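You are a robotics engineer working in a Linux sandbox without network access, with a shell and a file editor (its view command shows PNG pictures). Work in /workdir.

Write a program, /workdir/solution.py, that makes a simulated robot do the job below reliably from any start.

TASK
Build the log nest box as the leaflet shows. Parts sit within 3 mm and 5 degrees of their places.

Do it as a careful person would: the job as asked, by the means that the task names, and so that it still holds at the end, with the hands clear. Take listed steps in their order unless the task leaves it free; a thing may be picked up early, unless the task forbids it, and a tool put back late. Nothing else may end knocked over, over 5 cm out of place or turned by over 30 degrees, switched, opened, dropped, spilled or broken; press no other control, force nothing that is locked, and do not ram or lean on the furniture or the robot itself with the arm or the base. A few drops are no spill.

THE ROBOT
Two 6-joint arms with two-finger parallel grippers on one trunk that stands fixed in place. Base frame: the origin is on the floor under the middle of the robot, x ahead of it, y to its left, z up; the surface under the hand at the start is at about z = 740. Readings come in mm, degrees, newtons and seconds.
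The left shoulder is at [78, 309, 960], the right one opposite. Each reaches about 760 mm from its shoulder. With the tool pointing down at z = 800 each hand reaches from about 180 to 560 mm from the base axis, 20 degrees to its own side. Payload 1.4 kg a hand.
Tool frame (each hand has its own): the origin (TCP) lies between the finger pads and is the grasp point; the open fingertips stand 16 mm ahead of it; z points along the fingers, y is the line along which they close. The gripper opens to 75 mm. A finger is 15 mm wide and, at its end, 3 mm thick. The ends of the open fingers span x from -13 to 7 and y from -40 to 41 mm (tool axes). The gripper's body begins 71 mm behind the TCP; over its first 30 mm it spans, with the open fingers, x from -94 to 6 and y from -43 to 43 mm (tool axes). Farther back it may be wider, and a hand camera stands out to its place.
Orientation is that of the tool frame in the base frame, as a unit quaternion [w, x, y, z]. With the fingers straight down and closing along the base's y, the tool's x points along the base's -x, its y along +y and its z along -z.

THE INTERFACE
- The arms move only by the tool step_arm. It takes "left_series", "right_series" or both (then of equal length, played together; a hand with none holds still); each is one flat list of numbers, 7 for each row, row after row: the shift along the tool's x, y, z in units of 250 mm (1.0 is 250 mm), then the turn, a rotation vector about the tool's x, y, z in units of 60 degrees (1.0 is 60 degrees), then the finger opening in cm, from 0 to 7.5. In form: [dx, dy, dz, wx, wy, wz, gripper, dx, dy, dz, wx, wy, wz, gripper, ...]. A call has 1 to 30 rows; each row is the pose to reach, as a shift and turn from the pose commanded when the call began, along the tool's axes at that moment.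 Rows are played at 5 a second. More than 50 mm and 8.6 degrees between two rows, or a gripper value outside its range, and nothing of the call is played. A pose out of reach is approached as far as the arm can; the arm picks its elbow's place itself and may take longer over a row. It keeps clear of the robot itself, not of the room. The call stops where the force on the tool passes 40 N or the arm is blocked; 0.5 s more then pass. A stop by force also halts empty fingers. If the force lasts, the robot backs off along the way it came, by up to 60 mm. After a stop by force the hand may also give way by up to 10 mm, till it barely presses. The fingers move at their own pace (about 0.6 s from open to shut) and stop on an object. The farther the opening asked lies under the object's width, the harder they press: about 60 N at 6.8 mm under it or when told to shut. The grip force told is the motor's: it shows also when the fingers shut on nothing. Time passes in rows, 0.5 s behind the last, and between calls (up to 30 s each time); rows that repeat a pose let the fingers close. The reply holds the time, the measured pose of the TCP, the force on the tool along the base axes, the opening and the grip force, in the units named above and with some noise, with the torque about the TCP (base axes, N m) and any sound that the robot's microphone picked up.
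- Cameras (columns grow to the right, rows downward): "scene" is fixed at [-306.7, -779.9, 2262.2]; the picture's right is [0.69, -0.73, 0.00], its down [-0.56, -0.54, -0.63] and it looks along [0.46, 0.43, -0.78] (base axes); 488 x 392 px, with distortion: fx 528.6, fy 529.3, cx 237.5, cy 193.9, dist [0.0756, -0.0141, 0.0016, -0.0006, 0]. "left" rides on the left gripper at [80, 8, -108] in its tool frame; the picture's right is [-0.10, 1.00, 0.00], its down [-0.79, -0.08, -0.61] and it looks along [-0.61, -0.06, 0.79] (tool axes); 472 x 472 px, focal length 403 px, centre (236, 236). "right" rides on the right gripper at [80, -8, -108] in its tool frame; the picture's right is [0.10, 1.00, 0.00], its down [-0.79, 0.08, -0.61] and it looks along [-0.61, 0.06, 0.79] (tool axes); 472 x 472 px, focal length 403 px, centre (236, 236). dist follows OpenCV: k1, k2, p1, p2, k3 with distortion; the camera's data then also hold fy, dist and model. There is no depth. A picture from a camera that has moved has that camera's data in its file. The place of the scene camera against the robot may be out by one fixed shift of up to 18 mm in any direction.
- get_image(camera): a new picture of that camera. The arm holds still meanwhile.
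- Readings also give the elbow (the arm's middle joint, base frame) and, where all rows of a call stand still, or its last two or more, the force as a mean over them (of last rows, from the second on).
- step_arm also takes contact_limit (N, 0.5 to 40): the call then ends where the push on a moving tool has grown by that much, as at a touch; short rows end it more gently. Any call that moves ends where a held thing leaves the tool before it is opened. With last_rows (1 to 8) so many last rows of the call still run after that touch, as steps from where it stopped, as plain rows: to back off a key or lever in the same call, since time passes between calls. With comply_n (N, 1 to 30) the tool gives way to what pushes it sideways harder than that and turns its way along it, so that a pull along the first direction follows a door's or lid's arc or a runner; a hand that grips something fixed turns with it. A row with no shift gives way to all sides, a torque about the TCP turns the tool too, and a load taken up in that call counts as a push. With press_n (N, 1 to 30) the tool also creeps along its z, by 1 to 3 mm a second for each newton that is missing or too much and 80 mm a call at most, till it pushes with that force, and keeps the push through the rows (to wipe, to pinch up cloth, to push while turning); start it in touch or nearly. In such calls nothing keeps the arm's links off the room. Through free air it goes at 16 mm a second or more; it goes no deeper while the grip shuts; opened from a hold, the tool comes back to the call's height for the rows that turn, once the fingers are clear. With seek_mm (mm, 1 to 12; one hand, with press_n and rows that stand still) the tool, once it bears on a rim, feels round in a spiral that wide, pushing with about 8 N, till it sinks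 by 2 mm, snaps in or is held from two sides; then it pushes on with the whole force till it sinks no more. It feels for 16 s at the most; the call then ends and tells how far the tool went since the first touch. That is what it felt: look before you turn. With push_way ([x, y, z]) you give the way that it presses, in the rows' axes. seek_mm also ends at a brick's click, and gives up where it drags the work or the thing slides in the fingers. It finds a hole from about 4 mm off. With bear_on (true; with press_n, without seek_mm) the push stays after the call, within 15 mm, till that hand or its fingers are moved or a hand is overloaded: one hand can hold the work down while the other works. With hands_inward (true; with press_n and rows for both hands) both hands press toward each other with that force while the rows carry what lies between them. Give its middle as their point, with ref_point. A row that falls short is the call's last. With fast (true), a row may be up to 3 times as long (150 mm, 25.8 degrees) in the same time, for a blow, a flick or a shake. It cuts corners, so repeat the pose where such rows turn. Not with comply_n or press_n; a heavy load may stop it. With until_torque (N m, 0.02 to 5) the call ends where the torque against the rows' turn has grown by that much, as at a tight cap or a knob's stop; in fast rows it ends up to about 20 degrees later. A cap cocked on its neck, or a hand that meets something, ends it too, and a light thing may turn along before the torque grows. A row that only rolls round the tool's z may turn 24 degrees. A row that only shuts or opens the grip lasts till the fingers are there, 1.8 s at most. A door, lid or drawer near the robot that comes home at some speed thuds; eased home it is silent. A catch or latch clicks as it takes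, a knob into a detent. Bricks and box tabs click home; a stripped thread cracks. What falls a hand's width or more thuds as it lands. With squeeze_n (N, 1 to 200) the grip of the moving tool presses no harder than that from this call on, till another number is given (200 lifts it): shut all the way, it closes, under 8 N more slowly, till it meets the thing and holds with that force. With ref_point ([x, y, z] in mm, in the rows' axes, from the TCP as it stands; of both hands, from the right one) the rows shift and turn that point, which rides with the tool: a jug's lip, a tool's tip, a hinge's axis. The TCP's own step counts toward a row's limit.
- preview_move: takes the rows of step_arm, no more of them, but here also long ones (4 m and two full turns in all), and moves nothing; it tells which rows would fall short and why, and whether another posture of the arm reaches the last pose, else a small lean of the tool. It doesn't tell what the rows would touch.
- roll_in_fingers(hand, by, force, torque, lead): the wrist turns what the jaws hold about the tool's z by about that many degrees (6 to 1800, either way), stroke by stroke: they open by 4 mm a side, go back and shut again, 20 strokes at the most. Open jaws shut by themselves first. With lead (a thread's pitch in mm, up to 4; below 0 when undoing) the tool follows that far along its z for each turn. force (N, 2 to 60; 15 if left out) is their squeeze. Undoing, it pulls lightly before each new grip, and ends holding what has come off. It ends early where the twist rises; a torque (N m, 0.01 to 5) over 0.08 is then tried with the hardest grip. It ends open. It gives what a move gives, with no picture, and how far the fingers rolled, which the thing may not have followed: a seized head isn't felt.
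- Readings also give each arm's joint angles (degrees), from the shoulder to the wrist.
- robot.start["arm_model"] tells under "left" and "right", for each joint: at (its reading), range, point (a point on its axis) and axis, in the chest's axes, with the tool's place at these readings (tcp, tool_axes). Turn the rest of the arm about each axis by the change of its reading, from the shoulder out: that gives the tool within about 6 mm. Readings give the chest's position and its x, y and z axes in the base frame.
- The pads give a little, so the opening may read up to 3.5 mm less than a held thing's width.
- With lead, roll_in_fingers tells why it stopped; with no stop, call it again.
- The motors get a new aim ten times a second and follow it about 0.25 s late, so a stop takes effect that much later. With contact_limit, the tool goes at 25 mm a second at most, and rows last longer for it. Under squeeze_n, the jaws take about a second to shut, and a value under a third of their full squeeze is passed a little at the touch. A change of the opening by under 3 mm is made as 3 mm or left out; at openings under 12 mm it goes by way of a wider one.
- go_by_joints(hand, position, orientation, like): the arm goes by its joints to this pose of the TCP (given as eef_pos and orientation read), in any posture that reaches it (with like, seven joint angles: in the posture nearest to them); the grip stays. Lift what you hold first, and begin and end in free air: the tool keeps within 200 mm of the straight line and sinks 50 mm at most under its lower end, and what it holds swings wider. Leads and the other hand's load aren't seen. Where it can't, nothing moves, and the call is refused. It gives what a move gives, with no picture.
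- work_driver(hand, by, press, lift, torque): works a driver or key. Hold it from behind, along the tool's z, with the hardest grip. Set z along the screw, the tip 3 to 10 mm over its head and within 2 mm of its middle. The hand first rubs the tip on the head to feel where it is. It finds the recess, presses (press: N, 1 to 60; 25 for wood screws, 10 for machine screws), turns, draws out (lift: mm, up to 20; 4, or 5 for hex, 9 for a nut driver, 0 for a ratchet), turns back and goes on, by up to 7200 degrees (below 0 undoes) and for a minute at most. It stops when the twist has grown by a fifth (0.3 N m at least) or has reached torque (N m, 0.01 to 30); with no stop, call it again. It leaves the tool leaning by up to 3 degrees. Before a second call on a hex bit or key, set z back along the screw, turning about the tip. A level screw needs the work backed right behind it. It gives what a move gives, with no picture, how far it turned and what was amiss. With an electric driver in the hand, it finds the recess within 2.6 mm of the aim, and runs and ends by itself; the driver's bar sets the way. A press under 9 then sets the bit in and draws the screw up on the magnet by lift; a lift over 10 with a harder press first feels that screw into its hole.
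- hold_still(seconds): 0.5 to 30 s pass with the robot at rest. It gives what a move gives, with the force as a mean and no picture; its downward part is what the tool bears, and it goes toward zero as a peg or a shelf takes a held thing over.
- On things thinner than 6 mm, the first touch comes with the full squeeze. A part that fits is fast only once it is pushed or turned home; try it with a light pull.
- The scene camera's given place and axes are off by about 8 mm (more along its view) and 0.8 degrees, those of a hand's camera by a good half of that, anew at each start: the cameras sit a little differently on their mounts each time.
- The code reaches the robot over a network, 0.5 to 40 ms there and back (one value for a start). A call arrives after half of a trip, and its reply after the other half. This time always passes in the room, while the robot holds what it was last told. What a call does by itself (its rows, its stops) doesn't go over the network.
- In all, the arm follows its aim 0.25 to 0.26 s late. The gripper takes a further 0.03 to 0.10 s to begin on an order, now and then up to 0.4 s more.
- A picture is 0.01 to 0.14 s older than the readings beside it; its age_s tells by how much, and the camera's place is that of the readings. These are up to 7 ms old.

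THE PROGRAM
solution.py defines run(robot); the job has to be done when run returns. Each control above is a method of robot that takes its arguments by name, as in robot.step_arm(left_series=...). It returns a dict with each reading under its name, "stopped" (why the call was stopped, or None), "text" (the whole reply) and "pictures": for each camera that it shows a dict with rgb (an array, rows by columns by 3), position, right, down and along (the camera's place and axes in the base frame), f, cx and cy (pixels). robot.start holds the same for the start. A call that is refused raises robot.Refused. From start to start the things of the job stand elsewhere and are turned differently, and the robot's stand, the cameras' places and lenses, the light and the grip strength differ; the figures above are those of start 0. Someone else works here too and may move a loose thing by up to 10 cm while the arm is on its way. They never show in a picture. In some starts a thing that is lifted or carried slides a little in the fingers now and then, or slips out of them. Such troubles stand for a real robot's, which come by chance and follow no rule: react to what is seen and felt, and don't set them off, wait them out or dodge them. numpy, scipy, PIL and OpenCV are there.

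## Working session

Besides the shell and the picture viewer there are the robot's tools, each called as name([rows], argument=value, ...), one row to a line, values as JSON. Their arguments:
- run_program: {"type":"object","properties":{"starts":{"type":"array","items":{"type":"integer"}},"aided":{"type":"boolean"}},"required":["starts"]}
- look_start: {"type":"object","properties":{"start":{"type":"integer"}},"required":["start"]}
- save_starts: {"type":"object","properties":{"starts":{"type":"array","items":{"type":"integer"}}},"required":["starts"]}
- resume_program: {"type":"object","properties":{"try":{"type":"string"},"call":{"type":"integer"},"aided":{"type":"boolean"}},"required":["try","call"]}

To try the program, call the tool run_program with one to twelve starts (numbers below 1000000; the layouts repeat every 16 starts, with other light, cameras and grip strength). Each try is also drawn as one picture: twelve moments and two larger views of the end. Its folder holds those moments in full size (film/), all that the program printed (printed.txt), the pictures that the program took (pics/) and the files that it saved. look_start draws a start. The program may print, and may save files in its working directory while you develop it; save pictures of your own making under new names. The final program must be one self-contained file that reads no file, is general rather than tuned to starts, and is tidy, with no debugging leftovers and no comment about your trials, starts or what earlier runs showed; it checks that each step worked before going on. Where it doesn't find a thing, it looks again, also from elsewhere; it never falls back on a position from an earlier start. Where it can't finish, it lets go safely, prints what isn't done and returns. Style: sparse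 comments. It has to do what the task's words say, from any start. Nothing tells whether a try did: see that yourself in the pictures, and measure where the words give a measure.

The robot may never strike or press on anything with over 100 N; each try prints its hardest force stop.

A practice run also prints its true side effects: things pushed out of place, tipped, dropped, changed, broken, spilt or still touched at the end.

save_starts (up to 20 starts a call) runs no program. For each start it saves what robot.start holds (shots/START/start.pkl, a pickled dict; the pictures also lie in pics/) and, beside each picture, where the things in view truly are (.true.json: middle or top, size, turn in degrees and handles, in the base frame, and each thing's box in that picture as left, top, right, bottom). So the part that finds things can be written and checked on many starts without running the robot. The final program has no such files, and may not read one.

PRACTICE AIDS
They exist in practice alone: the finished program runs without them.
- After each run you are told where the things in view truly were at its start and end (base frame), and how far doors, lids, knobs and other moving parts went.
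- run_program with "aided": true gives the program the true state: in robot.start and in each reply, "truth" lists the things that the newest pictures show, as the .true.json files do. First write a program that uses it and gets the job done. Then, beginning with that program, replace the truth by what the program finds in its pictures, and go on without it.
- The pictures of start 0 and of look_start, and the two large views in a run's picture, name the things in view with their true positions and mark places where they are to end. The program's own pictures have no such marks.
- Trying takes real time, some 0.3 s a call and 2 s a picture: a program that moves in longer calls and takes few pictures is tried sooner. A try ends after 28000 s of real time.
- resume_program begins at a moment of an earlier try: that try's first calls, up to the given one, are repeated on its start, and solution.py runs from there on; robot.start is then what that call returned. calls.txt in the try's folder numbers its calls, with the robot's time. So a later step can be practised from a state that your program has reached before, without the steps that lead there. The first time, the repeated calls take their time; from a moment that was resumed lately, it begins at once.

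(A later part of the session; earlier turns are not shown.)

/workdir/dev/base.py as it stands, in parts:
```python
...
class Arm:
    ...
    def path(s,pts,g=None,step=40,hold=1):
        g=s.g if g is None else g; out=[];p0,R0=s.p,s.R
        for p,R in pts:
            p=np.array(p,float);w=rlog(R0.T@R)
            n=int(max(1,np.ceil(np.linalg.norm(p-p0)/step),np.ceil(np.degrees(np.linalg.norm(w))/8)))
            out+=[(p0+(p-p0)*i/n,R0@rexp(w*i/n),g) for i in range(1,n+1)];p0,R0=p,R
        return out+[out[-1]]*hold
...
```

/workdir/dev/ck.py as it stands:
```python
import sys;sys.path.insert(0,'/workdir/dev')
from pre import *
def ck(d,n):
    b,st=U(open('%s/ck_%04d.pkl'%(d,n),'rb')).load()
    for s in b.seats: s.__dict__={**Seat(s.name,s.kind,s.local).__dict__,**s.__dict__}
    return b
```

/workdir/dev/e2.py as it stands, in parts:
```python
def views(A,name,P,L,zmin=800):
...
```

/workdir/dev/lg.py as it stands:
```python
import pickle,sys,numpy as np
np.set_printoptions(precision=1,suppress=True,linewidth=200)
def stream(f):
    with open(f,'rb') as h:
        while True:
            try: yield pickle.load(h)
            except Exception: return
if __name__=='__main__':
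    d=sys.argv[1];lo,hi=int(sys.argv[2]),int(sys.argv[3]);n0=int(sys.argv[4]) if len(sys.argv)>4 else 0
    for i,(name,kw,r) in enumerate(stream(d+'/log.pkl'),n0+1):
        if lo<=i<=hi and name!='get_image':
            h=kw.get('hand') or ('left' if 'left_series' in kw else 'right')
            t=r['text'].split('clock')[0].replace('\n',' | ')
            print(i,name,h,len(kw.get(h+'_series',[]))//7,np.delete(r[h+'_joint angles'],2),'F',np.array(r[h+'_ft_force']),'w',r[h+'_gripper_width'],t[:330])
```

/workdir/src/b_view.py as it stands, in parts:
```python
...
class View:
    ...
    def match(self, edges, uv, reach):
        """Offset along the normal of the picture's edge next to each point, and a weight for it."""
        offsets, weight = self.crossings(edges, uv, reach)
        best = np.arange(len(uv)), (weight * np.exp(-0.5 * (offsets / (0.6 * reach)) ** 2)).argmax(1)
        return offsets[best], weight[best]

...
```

```bash
cd /workdir && cat src/b_view.py
```

```text
# ---------------------------------------------------------------- pictures

# Outline of a finger as the hand camera sees it: tool x, y outward from its pad, tool z.
FINGER = np.array([[-56.33, 2.57, -42.78], [-7.82, -0.19, 12.49], [6.19, 0.38, 16.25], [6.33, 2.81, 14.73],
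                   [6.55, 7.45, -12.39], [6.76, 24.93, -54.9], [6.92, 24.74, -63.97]])
# How well a pixel's colour (columns) agrees with an expected colour (rows).
AGREEMENT = np.array([[1, 0, 0, 0, 0, 0.5, 0.5], [0, 1, 0.6, 0.1, 0, 0.4, 0.9], [0, 0.3, 1, 0.5, 0, 0.4, 0.5],
                      [0, 0, 0.5, 1, 0, 0.3, 0.3], [0, 0, 0, 0, 1, 0.4, 0.4]], np.float32)
GAMMA = 2.2
CHROMA = np.array([[-0.28, 0.23], [0.1, -0.25], [0.2, -0.1], [0.55, 0], [-0.38, -0.06]])
GRIPPER_CHROMA = np.array([-0.05, 0.04])


def chroma_of(rgb):
    level = np.log(np.maximum(rgb, 0) + 4)
    return level[..., [0, 2]] - level[..., 1:2]


class Camera:
    """A hand camera: where it sits on the tool, and its colour cast."""

    def __init__(self, side):
        along, right = np.array([-0.6085, -0.059 * side, 0.7914]), np.array([-0.0965 * side, 0.9953, 0])
        along /= norm(along)
        right -= along * (along @ right)
        right /= norm(right)
        self.side = side
        self.drawing = pose(np.array([right, np.cross(along, right), along]).T, (80, 7.7 * side, -107.7))
        self.mount = self.drawing
        self.cast, self.cast_weight = np.zeros(2), 0

    def colours(self, rgb, gripper):
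        """Name each pixel's colour. The cast is guessed from the grey gripper, then learnt from the blue table."""
        rgb = cv2.GaussianBlur(rgb, (0, 0), 0.8)
        chroma, level = chroma_of(rgb), rgb[..., 1]
        if not self.cast_weight:
            self.cast = np.median(chroma[~grow(~gripper, 12)], 0) - GRIPPER_CHROMA
        offsets, cast = chroma[::4, ::4][rgb[::4, ::4].max(2) < 248] - CHROMA[BLUE], self.cast
        for _ in range(2):
            near = offsets[norm(offsets - cast) < 0.14]
            cast = np.median(near, 0) if len(near) else cast
        if len(near) > 1500:
            self.cast_weight += len(near)
            self.cast = self.cast + (cast - self.cast) * len(near) / self.cast_weight
        u, v = np.moveaxis(chroma - self.cast, 2, 0)
        hue, strength = np.arctan2(-v, u) / RAD, np.hypot(u, v)
        colour = np.full(u.shape, OTHER, np.uint8)
        blue = (v - u > 0.33) & (v > 0.08)
        colour[(level > min(1.1 * np.percentile(np.r_[level[blue], 255], 70), 235)) & (u > -0.15)] = GLARE
        colour[blue] = BLUE
        colour[(hue > 45) & (hue < 115) & (strength > 0.08)] = WOOD
        colour[(hue > 0) & (hue <= 45) & (strength > 0.1)] = BROWN
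        colour[(hue > -30) & (hue <= 16) & (strength > 0.32)] = RED
        colour[(u < -0.17) & (v < 0.07)] = GREEN
        return colour

    def finger_edges(self, view, opening, mount):
        lines = []
        for s in (-1, 1):
            outline = (FINGER + [0, opening / 2, 0]) * [1, s, 1]
            lines += zip(outline, outline[1:], (22, 4, 1, 8, 16, 2))
        lines.append((*np.array([[10.22, self.side * (opening / 2 + y), -66.35] for y in (-30, 2)]), 12))
        uv, normal = [], []
        for a, b, n in lines:
            uv.append(view.pixels(apply(inv(mount), a + (b - a) * (np.arange(n)[:, None] + 0.5) / n)))
            d = np.diff(view.pixels(apply(inv(mount), np.array([a, b]))), axis=0)[0]
            normal += [np.array([d[1], -d[0]]) / norm(d)] * n
        return np.vstack(uv), np.array(normal)

    def calibrate(self, shots):
        """Find the true mount from the fingers' edges in some (view, opening) pairs."""
        spread, x = np.array([2.2, 2.2, 4.5, 0.46, 0.46, 0.46]), np.zeros(6)
        for stage, reach in enumerate((40, 40, 20, 6, 4, 3, 2)):
            rates, strengths = [], []
            for view, opening in shots:
                def edges(at):
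                    return self.finger_edges(view, opening, self.drawing @ from_twist(at * spread))
                uv, normal = edges(x)
                rates.append(np.array([((edges(x + 0.1 * e)[0] - uv) * normal).sum(1) * 10 for e in np.eye(6)]).T)
                level = np.log(view.profiles(uv, normal, reach + 1).clip(0) + 25)
                strengths.append(norm(level[:, 4:] - level[:, :-4]) * view.contains(uv)[:, None])
            rate, strength = np.vstack(rates), np.vstack(strengths)
            if stage < 3:
                strength, step = cv2.GaussianBlur(np.minimum(strength, 0.35), (17, 1), 4), np.zeros(6)
                for width in (1, 0.4, 0.15):
                    tries = np.vstack([step, step + RNG.normal(size=(3000, 6)) * width])
                    where = np.clip((tries @ rate.T + reach) * 2 + 0.5, 0, 4 * reach).astype(int)
                    score = strength[np.arange(len(rate)), where].sum(1) - 0.05 * ((tries + x) ** 2).sum(1)
                    step = tries[score.argmax()]
            else:
                miss, height = peaks(strength, strength[:, 1:-1].argmax(1) + 1)
                weight = np.clip(height / 0.3, 0, 1) * (height > 0.1) / (1 + (4 * miss / reach) ** 2) / (reach / 2) ** 2
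                step = np.linalg.solve(rate.T @ (rate * weight[:, None]) + np.eye(6), rate.T @ (weight * miss) - x)
            x = x + step
        self.mount = self.drawing @ from_twist(x * spread)

    def hidden(self, view, opening):
        """The pixels that the gripper covers."""
        outline = np.vstack([1.5 * FINGER[0] - 0.5 * FINGER[1], FINGER, [7, 25, -75]]) + [0, opening / 2, 0]
        rack = np.array([[10.2, opening / 2 + y, z] for y, z in ((-39, -66.3), (25, -66.3), (25, -90), (-39, -90))])
        body = np.array([[0, y, z] for y, z in ((-60, -68), (60, -68), (60, -100), (-60, -100))])
        mask = np.zeros(view.rgb.shape[:2], np.uint8)
        for corners in (outline, outline * [1, -1, 1], rack * [1, self.side, 1], body):
            cv2.fillPoly(mask, [view.pixels(apply(inv(self.mount), corners)).round().astype(np.int32)], 1)
        return grow(mask, 4)


def grow(mask, radius):
    return cv2.dilate(mask.astype(np.uint8), np.ones((2 * radius + 1,) * 2, np.uint8)) > 0


def opened(mask, rows, columns):
    return cv2.morphologyEx(mask.astype(np.uint8), cv2.MORPH_OPEN, np.ones((rows, columns), np.uint8))


def peaks(strength, index):
    """Offset from the middle, in pixels, and height of one peak in each row of half-pixel steps."""
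    rows = np.arange(len(index))
    a, b, c = (strength[rows, index + k] for k in (-1, 0, 1))
    fraction = np.clip(0.5 * (a - c) / (a - 2 * b + c - 1e-9), -1, 1)
    return (index + fraction - (strength.shape[1] - 1) / 2) / 2, b


class Edges:
    """Points on visible edges: their body, place on it, pixel, normal, and the colours on both sides."""

    def __init__(self, **fields):
        self.__dict__.update(fields)

    def __getitem__(self, which):
        return Edges(**{name: values[which] for name, values in vars(self).items()})

    def __len__(self):
        return len(self.body)


class View:
    """One picture. Bodies are given to it as (shape, pose in the camera's frame) pairs."""

    def __init__(self, picture, camera, opening):
        self.rgb = picture["rgb"].astype(np.float32)
        self.focal, self.middle = picture["f"], np.array([picture["cx"], picture["cy"]]) - 0.5
        self.last = np.array(self.rgb.shape[1::-1]) - 1
        self.hidden = camera.hidden(self, opening)
        self.colour = camera.colours(self.rgb, self.hidden)
        self.hidden[[0, -1]] = self.hidden[:, [0, -1]] = True
        self.maps, self.eye, self.quality = {}, None, 0.0

    def pixels(self, points):
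        return points[..., :2] / np.maximum(points[..., 2:], 1) * self.focal + self.middle

    def rays(self, uv):
        return np.c_[(uv - self.middle) / self.focal, np.ones(len(uv))]

    def contains(self, uv):
        return ((uv > 4) & (uv < self.last - 4)).all(-1)

    def lookup(self, image, uv):
        index = np.clip(uv + 0.5, 0, self.last).astype(int)
        return image[index[..., 1], index[..., 0]]

    def shows(self, uv):
        return self.contains(uv) & ~self.lookup(self.hidden, uv)

    def outline(self, bodies, but=None):
        mask = np.zeros(self.colour.shape, np.uint8)
        for shape, m in bodies:
            for colour, corners, _ in shape.pieces:
                points = apply(m, corners)
                if points[:, 2].min() > 1 and colour != but:
                    cv2.fillConvexPoly(mask, cv2.convexHull(self.pixels(points).round().astype(np.int32)), 1)
        return mask > 0

    def cast(self, uv, bodies):
        """Depth, body, colour and surface normal that each pixel should show."""
        rays, n = self.rays(uv), len(uv)
        depth, owner, colour, normal = np.full(n, 1e5), np.full(n, -1), np.full(n, BLUE), np.zeros((n, 3))

        def within(corners, among):
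            box_uv, u, v = self.pixels(corners), uv[among, 0], uv[among, 1]
            (u0, v0), (u1, v1) = box_uv.min(0), box_uv.max(0)
            return among[(u >= u0) & (u <= u1) & (v >= v0) & (v <= v1)]

        for b, (shape, m) in enumerate(bodies):
            near = within(apply(m, shape.corners), np.arange(n))
            for piece_colour, corners, planes in shape.pieces if len(near) else ():
                i = within(apply(m, corners), near)
                facing = planes[:, :3] @ m[:3, :3].T
                slope = facing @ rays[i].T
                t = (facing @ m[:3, 3] - planes[:, 3])[:, None] / (slope + 1e-12)
                entries = np.where(slope < 0, t, -1e9)
                entry = entries.max(0)
                hit = (entry < np.where(slope < 0, 1e9, t).min(0)) & (entry > 0) & (entry < depth[i])
                j = i[hit]
                depth[j], owner[j], colour[j], normal[j] = entry[hit], b, piece_colour, facing[entries[:, hit].argmax(0)]
        return depth, owner, colour, normal

    def edges(self, bodies, which, step=5.0):
        body, local, ends = [], [], []
        for b in which:
            shape, m = bodies[b]
            seen = ((inv(m)[:3, 3] - shape.edges[:, :1]) * shape.edges[:, 2:]).sum(2).max(1) > 0
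            body += [b] * seen.sum()
            local.append(shape.edges[seen, :2])
            ends.append(apply(m, local[-1]))
        body, local, ends = np.array(body, int), np.vstack(local), np.vstack(ends)
        run = np.diff(self.pixels(ends), axis=1)[:, 0]
        length = np.minimum(norm(run), 500) * (ends[..., 2].min(1) > 15)
        step = max(step, length.sum() / 9000)
        count = np.where(length > 4, np.maximum(length / step, 1), 0).astype(int)
        e = np.repeat(np.arange(len(count)), count)
        t = ((np.arange(len(e)) - np.repeat(np.cumsum(count) - count, count) + 0.5) / count[e])[:, None]
        points = ends[e, 0] * (1 - t) + ends[e, 1] * t
        found = Edges(body=body[e], local=local[e, 0] * (1 - t) + local[e, 1] * t, points=points, uv=self.pixels(points),
                      normal=run[e, ::-1] * [-1, 1] / norm(run[e])[:, None],
                      lengthwise=np.abs(local[e, 0, 0] - local[e, 1, 0]) > 1.5, line=e)
        found = found[self.shows(found.uv)]
        found = found[self.cast(found.uv, bodies)[0] > found.points[:, 2] - 0.4]
        sides = np.array([-1, 1])[:, None, None] * found.normal
        depth, owner, _, facing = self.cast((found.uv + 0.3 * sides).reshape(-1, 2), bodies)
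        behind, owner, facing = depth.reshape(2, -1) - found.points[:, 2], owner.reshape(2, -1), facing.reshape(2, -1, 3)
        parallel = (facing[0] * facing[1]).sum(1)
        crease = (owner[0] != owner[1]) | (parallel < 0.9) | (np.abs(((behind[1] - behind[0])[:, None] * facing[0] * self.rays(found.uv)).sum(1)) > 2)
        found = found[(owner == found.body).any(0) & crease]
        sides = np.array([-1, 1])[:, None, None] * found.normal
        _, owner, colour, _ = self.cast((found.uv + 2.5 * sides).reshape(-1, 2), bodies)
        found.owner, found.colour = owner.reshape(2, -1).T, colour.reshape(2, -1).T
        found.border = found.colour[:, 0] != found.colour[:, 1]
        found.share = np.bincount(found.line)[found.line] ** -0.5 * np.where(found.border, 1, 0.7)
        return found

    def motion(self, points, frame):
        """Pixel motion of points per unit of twist in a frame, both given in the camera's frame."""
        z = points[:, 2]
        rate = np.zeros((len(z), 2, 3))
        rate[:, 0, 0] = rate[:, 1, 1] = 1
        rate[:, :, 2] = -points[:, :2] / z[:, None]
        rate = rate @ frame[:3, :3] * (self.focal / z)[:, None, None]
        return np.concatenate([rate, np.cross(apply(inv(frame), points)[:, None], rate) * RAD], 2)

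    def profiles(self, uv, normal, reach):
        offsets, total = np.arange(-reach, reach + 0.01, 0.5)[None, :, None], 0
        for aside in (-1.3, 0, 1.3):
            at = ((uv + aside * normal[:, ::-1] * [1, -1])[:, None] + normal[:, None] * offsets).astype(np.float32)
            total = total + cv2.remap(self.rgb, at[..., 0], at[..., 1], cv2.INTER_CUBIC, borderMode=cv2.BORDER_REPLICATE)
        return total / 3

    def crossings(self, edges, uv, reach):
        """Offsets along each point's normal, and weights that are above zero where an edge crosses there."""
        profile = self.profiles(uv, edges.normal, reach + 2)
        level = cv2.blur(profile.mean(2), (15, 1))[:, 3:-4, None].clip(0) + 1
        light = profile.clip(0) ** GAMMA
        strength = norm((light[:, 5:-2] - light[:, 2:-5]) / (GAMMA * level ** (GAMMA - 1)))
        expected = CHROMA[edges.colour[:, 1]] - CHROMA[edges.colour[:, 0]]
        chroma = chroma_of(profile)
        change = (chroma[:, 7:] - chroma[:, :-7])[:, 1:-1]
        along = (change * expected[:, None]).sum(2) / ((expected ** 2).sum(1)[:, None] + 1e-9)
        fitting = np.clip(np.where(edges.border[:, None], along / 0.3, 2.2 - norm(change) / 0.22), 0, 1)
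        a, b, c = strength[:, :-2], strength[:, 1:-1], strength[:, 2:]
        offsets = (np.arange(b.shape[1]) - (b.shape[1] - 1) / 2 + np.clip(0.5 * (a - c) / (a - 2 * b + c - 1e-9), -1, 1)) / 2
        return offsets, (b >= c) * (b > a) * np.clip((b - 4) / 20, 0, 1) * fitting

    def match(self, edges, uv, reach):
        """Offset along the normal of the picture's edge next to each point, and a weight for it."""
        offsets, weight = self.crossings(edges, uv, reach)
        best = np.arange(len(uv)), (weight * np.exp(-0.5 * (offsets / (0.6 * reach)) ** 2)).argmax(1)
        return offsets[best], weight[best]

    def lock(self, edges, motion, covariance, start=np.zeros(6), reach=24):
        """Edge matching from many starting points; gives the best twist and its score, with 1 for a perfect fit."""
        keep = np.argsort(-edges.share * RNG.uniform(0.2, 1, len(edges)))[:320]
        edges, motion, root = edges[keep], motion[keep], square_root(covariance)
        uv, across = edges.uv + motion @ start, (motion * edges.normal[:, :, None]).sum(1)
        offsets, weight = self.crossings(edges, uv, reach)
        weight = weight * self.shows(uv[:, None] + offsets[..., None] * edges.normal[:, None]) * edges.share[:, None]
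        top = np.arange(len(uv))[:, None], np.argsort(-weight * (1 - np.abs(offsets) / reach / 3))[:, :2 + reach // 3]
        offsets, weight = np.float32(offsets[top] + (across @ start)[:, None]).T[:, None], np.float32(weight[top]).T[:, None]
        rate = across @ root
        squares = (rate[:, :, None] * rate[:, None]).reshape(-1, 36)
        stiffness = (edges.share @ squares).reshape(6, 6) / edges.share.sum()
        best = np.array([np.linalg.lstsq(root, start, rcond=1e-4)[0]])
        for widths in ((reach / 12, reach / 5, reach / 2), (1.5, reach / 6)):
            spreads = [square_root(np.linalg.inv(np.eye(6) / 2 + stiffness / w ** 2)) for w in widths]
            x = np.vstack([best, *(best[0] + RNG.normal(size=(reach, 6)) @ s.T for s in spreads)])
            for blur in (2.0, 1.5, 1.2, 0.9, 0.9, 0.8):
                miss = offsets - np.float32(x @ rate.T)
                pulls = weight * np.exp(-0.5 * (miss / blur) ** 2)
                score, pulls = pulls.max(0).sum(1) - 0.5 * (x * x).sum(1), pulls / blur ** 2
                best = x[[score.argmax()]]
                x = x + np.linalg.solve(np.eye(6) + (pulls.sum(0) @ squares).reshape(-1, 6, 6),
                                        ((pulls * miss).sum(0) @ rate - x)[..., None])[..., 0]
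        return root @ best[0], score.max() / (edges.share.sum() + 5)

    def evidence(self, blur):
        """Blurred maps: five of colour agreement, then four of edge strength by direction."""
        if not self.maps:
            level = np.log(cv2.GaussianBlur(self.rgb, (0, 0), 0.7) + 20)
            dx, dy = cv2.Sobel(level, -1, 1, 0, scale=1 / 8), cv2.Sobel(level, -1, 0, 1, scale=1 / 8)
            xx, xy, yy = (cv2.transform(a * b, np.ones((1, 3))) for a, b in ((dx, dx), (dx, dy), (dy, dy)))
            slopes = [np.minimum(np.sqrt(np.abs(s)) / 0.07, 1) for s in (xx, (xx + yy) / 2 + xy, yy, (xx + yy) / 2 - xy)]
            self.maps[0] = np.array([*AGREEMENT[:, self.colour], *slopes])
            self.maps[0][:, self.hidden] = np.float32([0.6] * 5 + [0.35] * 4)[:, None]
        if blur not in self.maps:
            self.maps[blur] = np.array([cv2.blur(m, (blur, blur)) for m in self.maps[0]])
        return self.maps[blur]

    def search(self, edges, motion, covariance, tries=400):
        """The twist, out of a Gaussian, under which the edges fit best: a random search, coarse to fine."""
        keep = RNG.permutation(len(edges))[:330]
        edges, motion = edges[keep], motion[keep]
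        root = square_root(covariance)
        motion, b = motion @ root, edges.border
        across = (motion * edges.normal[:, :, None]).sum(1)
        stiffness = across.T @ across / len(edges)
        direction = np.round(np.arctan2(edges.normal[:, 1], edges.normal[:, 0]) / RAD / 45).astype(int) % 4
        layer = np.r_[5 + direction, edges.colour[b, 0], edges.colour[b, 1]]
        uv = np.vstack([edges.uv, (edges.uv - 2.5 * edges.normal)[b], (edges.uv + 2.5 * edges.normal)[b]])
        motion = np.vstack([motion, motion[b], motion[b]]).reshape(-1, 6).T.astype(np.float32)
        best, width = np.zeros(6), 1.3 * np.sqrt(np.linalg.eigvalsh(stiffness)[-1])
        for stage in itertools.count():
            maps = self.evidence(13 if width > 9 else 5 if width > 2.5 else 0)
            weight = np.r_[np.full(len(edges), 0.3 if width > 9 else 1), np.ones(2 * b.sum())]
            spread = np.linalg.cholesky(np.linalg.inv(np.eye(6) * (1 + stage) / 1.7 + stiffness / width ** 2 * (stage > 0)))
            x = np.vstack([best, best + RNG.normal(size=(tries * (3 if width > 9 else 1), 6)) @ spread.T])
            at = uv.astype(np.float32) + (x.astype(np.float32) @ motion).reshape(len(x), -1, 2)
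            at = np.clip(at + 0.5, 0, self.last.astype(np.float32)).astype(np.int32)
            score = maps[layer, at[..., 1], at[..., 0]] @ weight / (weight.sum() + 30) - 0.003 * (x * x).sum(1)
            top = np.argsort(-score)[:6]
            top = top[norm((x[top] - x[top[0]]) @ across.T) / np.sqrt(len(edges)) < width]
            best, width = x[top].mean(0), width * 0.45
            if width < 0.5:
                return root @ best

    def refine(self, edges, motion, covariance, start):
        """Robust least squares on the edges; gives the offsets and the normal equations."""
        rate, x = (motion * edges.normal[:, :, None]).sum(1), start
        for reach in (4, 2.5, 2):
            miss, weight = self.match(edges, edges.uv + motion @ x, reach)
            miss = miss + rate @ x
            for _ in range(2):
                w = weight / (1 + ((miss - rate @ x) / (reach / 3)) ** 2) * np.where(edges.border, 0.6, 0.3)
                information, pull = rate.T @ (rate * w[:, None]), rate.T @ (w * miss)
                x = covariance @ np.linalg.solve(np.eye(len(x)) + information @ covariance, pull)
        edges.good = (np.abs(miss - rate @ x) < 1.3) & (weight > 0.25)
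        return x, information, pull

    def agreement(self, edges, moved=0):
        """Per edge point, how well the colours on its two sides agree with those expected."""
        at = (edges.uv + moved)[:, None] + 2.5 * np.array([-1, 1])[:, None] * edges.normal[:, None]
        return np.where(self.shows(at), AGREEMENT[edges.colour, self.lookup(self.colour, at)], np.nan)
```

```bash
cd /workdir && ls runs | sed 's/_.*//' | uniq -c | tail -8; python3 - <<'EOF'
import glob,re,numpy as np,collections
rows=[]
for f in sorted(glob.glob('runs/0[12][0-9]_*/notes.txt')):
    if int(f[5:8])<15: continue
    for l in open(f):
        m=re.match(r'(\d+) approach (\w+) miss .* seen (\d+) q ([\d.]+) ([\d.]+)',l)
        if m: rows.append((f[5:-10],int(m[1]),m[2],int(m[3]),float(m[4]),float(m[5])))
print(len(rows))
for k in ('long','short','gable','ridge','roof','floor'):
    q=np.array([r[4] for r in rows if r[2]==k]);print(k,len(q),np.percentile(q,[0.5,1,2,5,10,50]).round(2))
for r in rows:
    if r[4]<0.7: print(r)
EOF
```

```text
     10 015
     10 016
     12 017
      1 018
     12 019
     12 020
     12 021
     12 022
1981
long 958 [0.31 0.35 0.39 0.7  0.8  0.91]
short 489 [0.53 0.64 0.76 0.82 0.85 0.93]
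gable 210 [0.76 0.79 0.81 0.87 0.91 0.98]
ridge 142 [0.64 0.7  0.76 0.81 0.83 0.92]
roof 103 [0.8  0.82 0.83 0.88 0.92 0.99]
floor 79 [0.7  0.73 0.74 0.76 0.77 0.85]
('016_start18', 337, 'long', 169, 0.66, 0.82)
('017_start36', 52, 'floor', 392, 0.68, 0.77)
('019_start67', 227, 'short', 249, 0.47, 0.79)
('019_start70', 308, 'long', 283, 0.36, 0.32)
('019_start70', 310, 'long', 281, 0.3, 0.32)
('019_start70', 312, 'long', 299, 0.27, 0.29)
('019_start70', 319, 'long', 270, 0.41, 0.36)
('019_start70', 321, 'long', 272, 0.39, 0.36)
('019_start70', 323, 'long', 262, 0.19, 0.19)
('019_start70', 331, 'long', 234, 0.45, 0.49)
('019_start70', 333, 'long', 234, 0.48, 0.49)
('019_start70', 335, 'long', 232, 0.42, 0.46)
('019_start70', 342, 'long', 216, 0.33, 0.38)
('019_start70', 344, 'long', 216, 0.4, 0.44)
('019_start70', 346, 'long', 214, 0.36, 0.45)
('019_start70', 356, 'long', 247, 0.36, 0.45)
('019_start70', 358, 'long', 235, 0.41, 0.47)
('019_start70', 360, 'long', 248, 0.43, 0.4)
('019_start70', 368, 'long', 287, 0.46, 0.49)
('019_start70', 370, 'long', 260, 0.39, 0.5)
('019_start70', 372, 'long', 311, 0.43, 0.49)
('019_start70', 379, 'long', 305, 0.49, 0.51)
('019_start70', 381, 'long', 249, 0.52, 0.47)
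('019_start70', 383, 'long', 204, 0.47, 0.45)
('019_start70', 503, 'long', 284, 0.42, 0.53)
('019_start70', 514, 'long', 234, 0.36, 0.46)
('019_start70', 516, 'long', 232, 0.38, 0.47)
('019_start70', 518, 'long', 236, 0.36, 0.47)
('019_start78', 165, 'short', 277, 0.45, 0.81)
('019_start79', 118, 'long', 239, 0.63, 0.84)
('019_start79', 349, 'short', 139, 0.64, 0.37)
('019_start79', 351, 'short', 144, 0.64, 0.4)
('019_start79', 353, 'short', 142, 0.61, 0.39)
('021_start112', 481, 'short', 216, 0.33, 0.62)
('021_start112', 504, 'long', 290, 0.49, 0.74)
('021_start112', 513, 'long', 228, 0.36, 0.77)
('021_start112', 523, 'long', 210, 0.35, 0.73)
('021_start112', 535, 'long', 225, 0.31, 0.69)
('021_start112', 545, 'long', 223, 0.33, 0.79)
('021_start112', 554, 'long', 274, 0.34, 0.72)
('021_start112', 556, 'long', 263, 0.32, 0.78)
('021_start112', 566, 'long', 225, 0.31, 0.61)
('021_start112', 577, 'long', 170, 0.23, 0.76)
('021_start112', 586, 'long', 270, 0.52, 0.71)
('021_start123', 52, 'ridge', 244, 0.66, 0.92)
('022_start112', 81, 'long', 317, 0.52, 0.86)
('022_start112', 83, 'long', 255, 0.53, 0.9)
('022_start112', 291, 'long', 251, 0.59, 0.85)
('022_start112', 339, 'long', 254, 0.58, 0.89)
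('022_start112', 394, 'long', 252, 0.63, 0.88)
('022_start112', 444, 'long', 226, 0.64, 0.77)
('022_start112', 498, 'long', 225, 0.6, 0.78)
('022_start112', 551, 'long', 294, 0.61, 0.78)
('022_start116', 76, 'long', 256, 0.63, 0.85)
('022_start116', 191, 'long', 249, 0.56, 0.88)
('022_start116', 239, 'long', 254, 0.63, 0.86)
('022_start119', 440, 'gable', 207, 0.68, 0.92)
('022_start121', 64, 'ridge', 305, 0.59, 0.82)
```

```bash
cd /workdir && cat dev/tj.py dev/idn.py dev/pre.py; for r in 112:81 116:76 116:191; do grep "^${r#*:} \|^$((${r#*:}-2)) \|^$((${r#*:}-3)) " runs/022_start${r%:*}/notes.txt | cut -c1-150; done
```

```text
# true things near a point over some calls: python3 dev/tj.py run lo hi x y [r]
import sys;sys.path.insert(0,'/workdir/dev')
from vw import *
d=sys.argv[1];lo,hi,x,y=map(int,sys.argv[2:6]);r=int(sys.argv[6]) if len(sys.argv)>6 else 100
for i,(name,kw,o) in enumerate(stream(d+'/log.pkl')):
    if i+1>hi: break
    if i+1>=lo:
        h=[k for k in SIDE if k+'_series' in kw or k in (kw.get('camera'),kw.get('hand'))][0]
        print(i+1,name[:4],h[0],np.round(o.get(h+'_eef_pos',0)),'w',o.get(h+'_gripper_width'),'F',np.round(o.get(h+'_ft_force',0)),*['%s%s y%d t%d'%(t['name'][:5],[int(c) for c in t['centre']],t['yaw'],t['tilt']) for t in o.get('truth',[]) if np.hypot(t['centre'][0]-x,t['centre'][1]-y)<r])
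# identification on single looks: run:lo-hi ...
import sys;sys.path.insert(0,'/workdir/dev')
from ck import *
import lib;lib.note=lambda *a:None
ims=[];V='v' in sys.argv
for a in sys.argv[1:]:
    if ':' not in a: continue
    s,r=a.split(':');d='runs/019_start'+s if '/' not in s else s
    for n in calls(d,[r]):
        h,pic=pre(d,n);w=h.world;k=list(w.parts);old=list(w.leads);lib.DBG=[];t=time.time();h.look(pic)
        f=lambda p:'%s%d%s'%(p.kind,p.roll,p.middle.round().astype(int))
        print(s[-2:],n,'%.1fs'%(time.time()-t),'NEW',*[f(p) for p in w.parts if p not in k],'| leads',*[f(p)+'L'*int(p.likely) for p in w.leads if p not in old])
        if V:
            for e in lib.DBG: print('      ',e[0],np.round(e[1:7],2),e[7])
        v=h.view;w.parts+=[p for p in w.leads if p not in old];ims.append(overlay(v,w,v.eye,1,'%s:%d'%(s[-2:],n)))
mont(ims[:12],4,'/workdir/v/a.png')
# re-run single looks: python3 dev/pre.py run calls.. [show] [cols=4] [sc=1]
import sys;sys.path.insert(0,'/workdir/dev')
from lib import *
import lib,zlib,io
Camera.cast=property(lambda s:s.__dict__['cast'] if 'cast' in s.__dict__ else s.cast_sum/s.cast_weight,lambda s,v:s.__dict__.__setitem__('cast',v))
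class U(pickle.Unpickler):
    def persistent_load(s,i): return None if i=='robot' else SHAPES[i[6:]] if i.startswith('shape:') else getattr(lib,i[6:])
def pre(d,n):
    h,pic=U(io.BytesIO(zlib.decompress(open('%s/pre/%04d.z'%(d,n),'rb').read()))).load();pic['rgb']=cv2.imdecode(pic['rgb'],1)
    w=h.world;stale='inland' not in w.__dict__;w.__dict__={**World().__dict__,**w.__dict__}
    if stale:
        v=View(pic,h.camera,h.opening);v.eye=h.pose@h.camera.mount;w.note_table(v,np.ones(v.colour.shape,bool))
    for p in w.parts+w.leads:
        old='play' not in p.__dict__;p.__dict__={**Part(p.kind,p.local,90*p.__dict__.get('fallen',0)).__dict__,**p.__dict__}
        if old and p.parent is h: p.play=np.diag([5,.3,4,1,5,.7])**2
        if old and isinstance(p.parent,Part) and p.seat is None: p.play=np.diag([4,4,6,6,3,2.])**2
    return h,pic
def calls(d,args):
    N=sorted(int(f[:4]) for f in os.listdir(d+'/pre'))
    for a in args:
        if a[0].isdigit():
            lo,hi=map(int,(a.split('-')*2)[:2] if '-' in a else (a,a));yield from (n for n in N if lo<=n<=hi)
if __name__=='__main__':
    d=sys.argv[1];ims=[];opt=dict(a.split('=') for a in sys.argv if '=' in a)
    for n in calls(d,sys.argv[2:]):
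        h,pic=pre(d,n);w=h.world;lib.note=lambda *a:print('   ',*a);P={p:p.local for p in w.parts};t0=h.pose;t=time.time()
        h.look(pic);v=h.view
        print(n,'t %.1f q %.2f'%(time.time()-t,v.quality),'tool',to_twist(inv(t0)@h.pose).round(1),*['%s %s q%.2f'%(p.kind,to_twist(inv(P[p])@p.local).round(1),p.quality) for p in w.parts if p in P and p.play is not None],
              *['+%s%s'%(p.kind,p.middle[:2].round()) for p in w.parts if p not in P],*['-%s%s'%(p.kind,p.middle[:2].round()) for p in P if p not in w.parts])
        ims.append(overlay(v,w,v.eye,float(opt.get('sc',1)),'%d q%.2f'%(n,v.quality)))
    mont(ims,int(opt.get('cols',4)),'/workdir/v/a.png')
78 checkpoint t=301 cpu=20 clock=124
78 --- long log 1 plans 6 ('left', array([428.2, 269.9, 754. ]), 0.6)
81 approach long miss [  0.4 -10.    0.2  -0.4   0.2  -0.4] seen 317 q 0.52 0.86
74 released [ 0.6 -0.2  0.1  0.6 -0.3  0.2] roll -0.1 q 0.95/0.90 308 None
74 sits? long log 1 [ 0.6 -0.2  0.1  0.6 -0.3  0.2] roll -0.1 q 0.90 308
74 checkpoint t=283 cpu=18 clock=120
74 --- long log 2 plans 4 ('left', array([360.3, 236.8, 754. ]), 0.6)
76 approach long miss [ 1.1  2.  -0.5  0.1 -0.3  0.1] seen 256 q 0.63 0.85
189 follow long 0.63 0.67 [-0.4  0.2  0.3 -0.2 -0.1  0.5] [-2.3  0.4  2.2 -0.   0.7  0.4]
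189 released [-0.5  0.   0.3 -0.5  0.9  0.3] roll -0.2 q 0.93/0.90 230 None
189 sits? long log 3 [-0.8  0.6  0.3 -0.8  1.1  0.3] roll -0.2 q 0.90 230
189 checkpoint t=904 cpu=37 clock=320
189 --- long log 4 plans 2 ('left', array([546.7, 344.9, 754. ]), 0.6)
191 approach long miss [ 2.5  0.1  2.  -0.1  0.5 -0. ] seen 249 q 0.56 0.88
```

```bash
cd /workdir && cat > /tmp/hist.py <<'EOF'
# history of the belief about the part nearest a point: run x y hi
import sys;sys.path.insert(0,'/workdir/dev')
from vw import *
d=sys.argv[1];x,y,hi=map(int,sys.argv[2:5]);last=None
for n,h,eye,q,parts in stream(d+'/views.pkl'):
    if n>hi: break
    ps=[p for p in parts if p[0]=='long' and np.hypot(p[1][0,3]-x,p[1][1,3]-y)<45 and abs(p[1][0,3]-x)<25]
    s=[(tuple(p[1][:2,3].round()),round(p[4],2)) for p in ps]
    if s!=last: print(n,h[0],'q%.2f'%q,s)
    last=s
EOF
python3 /tmp/hist.py runs/022_start112 428 270 84 | cut -c1-150; echo; python3 /tmp/hist.py runs/022_start112 436 596 292| cut -c1-150; echo;  python3 /tmp/hist.py runs/022_start116 360 237 77| cut -c1-150; echo; python3 /tmp/hist.py runs/022_start116 547 345 192| cut -c1-150
```

```text
4 l q0.00 []
10 l q0.98 [((np.float64(428.0), np.float64(266.0)), np.float64(0.78))]
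13 r q0.95 [((np.float64(429.0), np.float64(268.0)), np.float64(0.78))]
15 r q0.92 [((np.float64(429.0), np.float64(269.0)), np.float64(0.89))]
22 l q0.98 [((np.float64(428.0), np.float64(269.0)), np.float64(0.89))]
24 l q0.90 [((np.float64(428.0), np.float64(269.0)), np.float64(0.86))]
26 l q0.95 [((np.float64(429.0), np.float64(269.0)), np.float64(0.86))]
37 l q0.97 [((np.float64(428.0), np.float64(270.0)), np.float64(0.86))]
42 r q0.98 [((np.float64(428.0), np.float64(270.0)), np.float64(1.0))]
81 l q0.86 [((np.float64(434.0), np.float64(270.0)), np.float64(0.52))]
83 l q0.90 [((np.float64(435.0), np.float64(269.0)), np.float64(0.53))]

4 l q0.00 []
126 l q0.81 [((np.float64(436.0), np.float64(596.0)), np.float64(0.47))]
130 l q0.88 [((np.float64(434.0), np.float64(595.0)), np.float64(0.59))]
132 l q0.96 [((np.float64(434.0), np.float64(595.0)), np.float64(0.36))]
136 l q0.95 [((np.float64(437.0), np.float64(595.0)), np.float64(0.22))]
147 l q0.96 [((np.float64(437.0), np.float64(595.0)), np.float64(0.0))]
149 l q0.96 [((np.float64(437.0), np.float64(594.0)), np.float64(0.0))]
153 l q0.93 [((np.float64(436.0), np.float64(596.0)), np.float64(0.5))]
155 l q0.95 [((np.float64(436.0), np.float64(595.0)), np.float64(0.5))]
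186 r q0.81 [((np.float64(436.0), np.float64(595.0)), np.float64(0.64))]
188 r q0.83 [((np.float64(436.0), np.float64(595.0)), np.float64(0.8))]
190 r q0.81 [((np.float64(436.0), np.float64(595.0)), np.float64(1.0))]
193 r q0.82 [((np.float64(436.0), np.float64(595.0)), np.float64(0.5))]
209 r q0.88 [((np.float64(436.0), np.float64(595.0)), np.float64(1.0))]
233 l q0.96 [((np.float64(436.0), np.float64(596.0)), np.float64(1.0))]
251 r q0.75 [((np.float64(436.0), np.float64(596.0)), np.float64(0.58))]
253 r q0.73 [((np.float64(436.0), np.float64(596.0)), np.float64(0.71))]
255 r q0.79 [((np.float64(436.0), np.float64(596.0)), np.float64(0.67))]
258 r q0.73 [((np.float64(436.0), np.float64(596.0)), np.float64(0.58))]
266 r q0.81 [((np.float64(436.0), np.float64(596.0)), np.float64(0.5))]
273 r q0.82 [((np.float64(436.0), np.float64(596.0)), np.float64(0.69))]
276 l q0.85 [((np.float64(436.0), np.float64(596.0)), np.float64(0.6))]
280 l q0.78 [((np.float64(436.0), np.float64(596.0)), np.float64(0.52))]
291 l q0.85 [((np.float64(436.0), np.float64(596.0)), np.float64(0.59))]

4 l q0.00 []
15 r q0.96 [((np.float64(359.0), np.float64(238.0)), np.float64(0.87))]
17 r q0.96 [((np.float64(358.0), np.float64(238.0)), np.float64(0.87))]
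23 r q0.96 [((np.float64(358.0), np.float64(238.0)), np.float64(1.0))]
35 r q0.96 [((np.float64(359.0), np.float64(237.0)), np.float64(1.0))]
45 l q0.95 [((np.float64(360.0), np.float64(237.0)), np.float64(1.0))]
61 l q0.92 [((np.float64(360.0), np.float64(237.0)), np.float64(0.8))]
65 l q0.90 [((np.float64(360.0), np.float64(237.0)), np.float64(0.83))]
76 l q0.85 [((np.float64(361.0), np.float64(237.0)), np.float64(0.63))]

4 l q0.00 []
121 l q0.86 [((np.float64(546.0), np.float64(344.0)), np.float64(0.59))]
125 l q0.88 [((np.float64(546.0), np.float64(345.0)), np.float64(0.64))]
127 l q0.94 [((np.float64(546.0), np.float64(345.0)), np.float64(0.78))]
132 l q0.91 [((np.float64(546.0), np.float64(345.0)), np.float64(0.66))]
150 r q0.87 [((np.float64(546.0), np.float64(345.0)), np.float64(0.71))]
152 r q0.85 [((np.float64(546.0), np.float64(345.0)), np.float64(0.66))]
154 r q0.76 [((np.float64(546.0), np.float64(345.0)), np.float64(0.6))]
157 r q0.87 [((np.float64(546.0), np.float64(345.0)), np.float64(0.68))]
165 r q0.90 [((np.float64(546.0), np.float64(345.0)), np.float64(0.89))]
167 r q0.87 [((np.float64(546.0), np.float64(345.0)), np.float64(0.92))]
169 r q0.84 [((np.float64(546.0), np.float64(345.0)), np.float64(0.82))]
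172 r q0.91 [((np.float64(546.0), np.float64(345.0)), np.float64(0.86))]
175 l q0.91 [((np.float64(547.0), np.float64(345.0)), np.float64(0.86))]
191 l q0.88 [((np.float64(546.0), np.float64(345.0)), np.float64(0.56))]
```

```bash
cd /workdir && python3 dev/tj.py runs/022_start112 76 84 430 270 50 | cut -c1-200; python3 dev/tj.py runs/022_start116 72 78 355 240 45 | cut -c1-200; python3 dev/pre.py runs/022_start112 81 83 | cut -c1-200; cp v/a.png v/b.png;  python3 dev/pre.py runs/022_start116 76 | cut -c1-200
```

```text
76 get_ r 0 w None F 0 long [428, 264, 754] y-90 t0
77 step r [ 582. -326.  900.] w 0.0 F [-8.  4. -2.] long [428, 264, 754] y-90 t0
78 get_ r 0 w None F 0 long [428, 264, 754] y-90 t0
79 step r [ 264. -382. 1001.] w 0.0 F [-1. -0.  0.] long [428, 264, 754] y-90 t0
80 step l [425. 236. 811.] w 35.6 F [-0.  0. -1.]
81 get_ l 0 w None F 0
82 step l [436. 234. 812.] w 35.6 F [0. 1. 1.]
83 get_ l 0 w None F 0
84 step l [434. 250. 762.] w 35.6 F [-1. -1.  2.]
72 step l [432. 106. 774.] w 31.0 F [-2.  1.  1.] long [350, 242, 754] y-87 t0
73 step l [432. 105. 824.] w 31.0 F [ 1. -1. -2.] long [350, 242, 754] y-87 t0
74 get_ l 0 w None F 0 long [350, 242, 754] y-87 t0
75 step l [347. 273. 810.] w 36.0 F [-1.  1. -0.] long [350, 272, 754] y-87 t0
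76 get_ l 0 w None F 0 long [350, 272, 754] y-87 t0
77 step l [348. 262. 760.] w 36.0 F [-0.  0.  2.] long [350, 272, 754] y-87 t0
78 step l [349. 262. 760.] w 17.2 F [-0.  0.  2.] long [350, 272, 754] y-87 t0
81 t 0.3 q 0.86 tool [-1.4  0.8 -0.2  0.5 -0.1  0.3]
83 t 0.2 q 0.90 tool [ 0.3 -0.1  0.1 -0.2 -0.   0.1]
76 t 0.5 q 0.85 tool [-1.8 -0.5  0.4 -0.2 -0.  -0.2]
```

```bash
cd /workdir && cat src/d_hand.py | sed -n 1,176p; cat dev/lib.py; for r in 019_start67:227 019_start78:165 019_start79:118 022_start121:64 021_start123:52; do python3 dev/sm.py runs/${r%:*} | tr '|' '\n' | awk -v n=${r#*:} '{split($1,a,":"); if (a[1]>n-25 && a[1]<n+25) print}' | cut -c1-200; echo; done
```

```text
# ---------------------------------------------------------------- arms

FRICTION = np.array([0.25, 0.8, 0.45, 0.35, 0.3, 0.4])


def lattice(xs, ys, zs, step=17):
    """Points on the surface of a box."""
    points = box(*(np.linspace(a, b, int((b - a) / step) + 2) for a, b in (xs, ys, zs)))
    return points[((points == points.min(0)) | (points == points.max(0))).any(1)]


FINGER_POINTS = np.array([(x, y, z) for z, back, thick in ((16, -6, 3), (6, -13, 4.5), (-4, -22, 6), (-14, -31, 8),
                                                           (-28, -43, 14), (-43, -56, 20), (-60, -68, 25))
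                          for x in np.linspace(back, 6.5, 2 - back // 20) for y in (0, thick)])
BODY_PIECES = (lattice((-94, 10), (-46, 46), (-101, -66)), lattice((-85, 5), (-42, 42), (-190, -120), 35),
               lattice((70, 108), (-26, 26), (-136, -98)))
BODY_POINTS = np.vstack(BODY_PIECES)
HAND_SHAPES = [Shape([(OTHER, points)]) for points in (FINGER_POINTS, FINGER_POINTS * [1, -1, 1], *BODY_PIECES)]


def hand_points(opening):
    finger = FINGER_POINTS + [0, opening / 2, 0]
    return np.vstack([finger, finger * [1, -1, 1], BODY_POINTS])


HAND_CORNERS = Shape([(OTHER, hand_points(75))]).corners


def hand_bodies(tool, opening):
    """A gripper as (shape, pose) bodies."""
    return [(shape, tool @ shift(y=s * opening / 2)) for shape, s in zip(HAND_SHAPES, (1, -1, 0, 0, 0))]


def between(a, b, step=12):
    """Poses along the straight way from a to b, without a."""
    twist = to_twist(inv(a) @ b)
    n = int(max(norm(twist[:3]) / step, norm(twist[3:]) * 3 / step)) + 1
    return [a @ from_twist(twist * (i + 1) / n) for i in range(n)]


def polar(side, bearing, radius, height, pitch=0):
    return pose(None, axis_of(side) * [1, 1, 0]) @ turn("z", bearing * side) @ shift(radius, 0, height) @ turn("y", -pitch) @ DOWN


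class Stopped(Exception):
    """A move did not run to its end."""


class Hand:
    """An arm with its gripper and camera. Poses given to it are true poses, not read ones."""

    def __init__(self, robot, name, world):
        self.robot, self.name, self.side, self.world = robot, name, SIDE[name], world
        self.camera, self.held, self.view, self.other = Camera(self.side), None, None, None
        self.aim, self.grip, self.sag, self.joints = None, 75.0, np.array([0, 0.15, 0.12, 0, 0, 0]), None
        self.adrift = True
        self.home = inverse(self.side, polar(self.side, 22, 215, 1000))
        self.read(robot.start)

    def read(self, reply):
        self.reading = pose(Rotation.from_quat(np.roll(reply[self.name + "_orientation"], -1)).as_matrix(),
                            reply[self.name + "_eef_pos"])
        self.opening, joints = reply[self.name + "_gripper_width"], inverse(self.side, self.reading)
        if np.isnan(joints).any():
            joints = np.delete(reply[self.name + "_joint angles"], 2)
        if self.joints is not None:
            self.world.travelled(self.side, np.abs(joints - self.joints).sum())
        self.joints = joints
        self.aim = joints if self.aim is None else self.aim
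        self.lag = np.clip((self.aim + self.sag - joints) / FRICTION, -1, 1)

    def error(self, q, lag):
        return from_twist(error_terms(self.side, q, lag) @ self.world.errors[self.side])

    @property
    def pose(self):
        return self.reading @ self.error(self.joints, self.lag)

    @property
    def parked(self):
        return np.abs(self.joints - self.home).max() < 5

    def pose_at(self, q):
        return forward(self.side, q) @ self.error(q, np.zeros(6))

    def solve(self, tool, near=None):
        """Joint readings that put the tool truly at a pose; NaN where there are none."""
        q = inverse(self.side, tool) if near is None else near
        if np.isnan(q).any():
            q = inverse(self.side, shift(*(axis_of(self.side) - tool[:3, 3]) * 0.05) @ tool)
        for _ in range(2):
            if not np.isnan(q).any():
                q = inverse(self.side, tool @ inv(self.error(q, np.zeros(6))))
        return q

    def jump(self, q):
        """An absolute move, after which the commanded pose is known exactly."""
        q = np.clip(q, JOINT_MIN - 1.5, JOINT_MAX + 1.5)
        m = forward(self.side, q)
        reply = self.robot.go_by_joints(hand=self.name, position=m[:3, 3].tolist(), like=np.insert(q, 2, 0).tolist(),
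                                        orientation=np.roll(Rotation.from_matrix(m[:3, :3]).as_quat(), 1).tolist())
        self.aim, self.adrift = q, bool(reply["stopped"])
        self.read(reply)

    def play(self, path, grip=None, pace=1.0, **options):
        """Run through joint commands, adding rows where the steps are too long."""
        self.grip = self.grip if grip is None else grip
        rows, last = [], self.aim
        for q in np.clip(np.reshape(path, (-1, 6)), JOINT_MIN - 2, JOINT_MAX + 2):
            for n in itertools.count(1):
                steps = [last + (q - last) * i / n for i in range(n + 1)]
                poses = [forward(self.side, s) for s in steps]
                moves = [to_twist(inv(a) @ b) for a, b in zip(poses, poses[1:])]
                if all(norm(t[:3]) < 48 * pace and norm(t[3:]) < 8.3 * pace for t in moves):
                    break
            rows, last = rows + steps[1:], q
        for i in range(0, len(rows), 30):
            back, chunk = inv(forward(self.side, self.aim)), rows[i:i + 30]
            series = [[*to_twist(back @ forward(self.side, q)) / np.repeat([250, 60], 3), self.grip / 10] for q in chunk]
            reply = self.robot.step_arm(**{self.name + "_series": np.ravel(series).tolist()}, **options)
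            amiss = reply["stopped"] or "out of reach" in reply["text"]
            self.aim, self.adrift = chunk[-1], self.adrift or bool(amiss)
            self.read(reply)
            note('SHORT', reply["text"][reply["text"].find("out of reach"):][:160]) if amiss else 0  #D
            if reply["stopped"] or amiss and np.abs(self.joints - self.aim).max() > 1.5:
                self.aim = self.joints
            if reply["stopped"]:
                raise Stopped(reply["stopped"])

    def dither(self, q, size=2.1, rows=7):
        """A fading shiver that leaves each joint in the middle of its friction band."""
        swings = np.linspace(size, 1.0, rows) * (-1) ** np.arange(rows)
        return [q - self.sag + FRICTION * [1, 1, -1, 1, 1, 1] * s for s in swings] + [q - self.sag]

    def settle(self, path, grip=None, pace=1.0):
        self.play([q - self.sag for q in path] + self.dither(path[-1]), grip, pace)
        miss = self.joints - path[-1]
        if np.abs(miss).max() < 2 and not self.adrift:
            self.sag = self.sag + miss - 0.75 * np.clip(miss, -0.3, 0.3)

    def line(self, goal, step=12, start=None):
        """Joint path of a straight move, as far as it is within reach."""
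        path, q = [], self.joints
        for m in between(self.pose if start is None else start, goal, step):
            q = self.solve(m, q)
            if joint_room(q) < -3:
                break
            path.append(q)
        return path

    def leading(self, path, least=0.12):
        """Commands that lead a slow path by the joints' friction."""
        steps = np.diff([self.joints, *path], axis=0)
        return list(path - self.sag + FRICTION * np.clip(steps / least, -1, 1)) if path else []

    def glide(self, goal, step=12, grip=None):
        self.play(self.leading(self.line(goal, step)), grip)

    def fingers(self, grip, **options):
        self.play([self.aim], grip, **options)

    def snap(self):
        return self.robot.get_image(camera=self.name)["pictures"][self.name]

    def look(self, picture=None):
        self.view = View(picture or self.snap(), self.camera, self.opening)
        if not self.other.parked:
            self.view.hidden |= self.other.covers(self.view, self.pose @ self.camera.mount)
        self.world.observe(self, self.view)
        self.view.maps = {}

    def covers(self, view, eye):
        """The pixels of another camera's picture that this gripper and wrist cover."""
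        return grow(view.outline([(shape, inv(eye) @ m) for shape, m in hand_bodies(self.pose, self.opening)]), 5)


import os;os.environ['OPENBLAS_NUM_THREADS']='1'
import pickle,time,json,sys,glob
for f in sorted(glob.glob('/workdir/src/[a-x]_*.py')): exec(compile(open(f).read(),f,'exec'))
np.set_printoptions(precision=2,suppress=True,linewidth=200)
from mont import mont
def note(*a): print(*a)
def truth(s):
    T={}
    for c in ['scene','left','right']:
        for t in json.load(open(f'/workdir/shots/{s}/pics/000_{c}.true.json'))['things']:
            n={'nest box floor':'floor','long log':'long','short log':'short','holed gable':'gable','plain gable':'gable'}[t['name']]
            T[tuple(t['centre'])]=(n,np.array([*t['centre'][:2],t['yaw']],float),t['name'])
    return list(T.values())
def overlay(view,world,eye,sc=1,text=''):
    im=cv2.resize(view.rgb[...,::-1].astype(np.uint8),None,fx=sc,fy=sc,interpolation=cv2.INTER_CUBIC)
    P=[p for p in world.parts if World.in_sight(view,p)]
    if P:
        e=view.edges([(p.shape,inv(eye)@p.pose) for p in P],range(len(P)),4 if sc==1 else 3)
        col=dict(long=(0,0,255),short=(255,0,255),gable=(0,140,0),ridge=(0,255,255),floor=(255,255,0),roof=(255,255,255))
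        for u,b in zip(e.uv,e.body): cv2.circle(im,tuple(np.round(((u+.5)*sc-.5)*8).astype(int)),5,(0,0,0) if P[b].roll else col[P[b].kind],-1,cv2.LINE_AA,3)
    im=np.ascontiguousarray(im[::-1,::-1]);cv2.putText(im,text,(5,18),0,.55,(0,255,255),2);return im
  245:s3r aaa<262 resync False [-0 2 0 0 0 -0]> <265 locate 0 0 [-0 3 -1 0 0 0]> <267 STOP stopped in row 1 (right hand): the force on the tool passed its limit > <267 SHORT e> END t=1850 cpu=65

  146:s2l <157 DROPPED short [318 177 839]> s2 <163 relocate short [334 172 771] ('left', 0, 1)> <167 pinch width 27.5 tilt 0 pitch 15> s1 <178 stand up short 90 [450 376 749 ] [36, 36] [0, None]> <18

  95:l2l 
  98:l2l <110 DROPPED long [417 109 818 ]> s2 <116 relocate long [429 157 765] ('left', 0, 2)> <120 pinch width 25.7 tilt 0 pitch 15> s1 <131 stand up long 90 [515 210 749 ] [36, 36] [0, None]> <136 p


 71:l1l aD   
```

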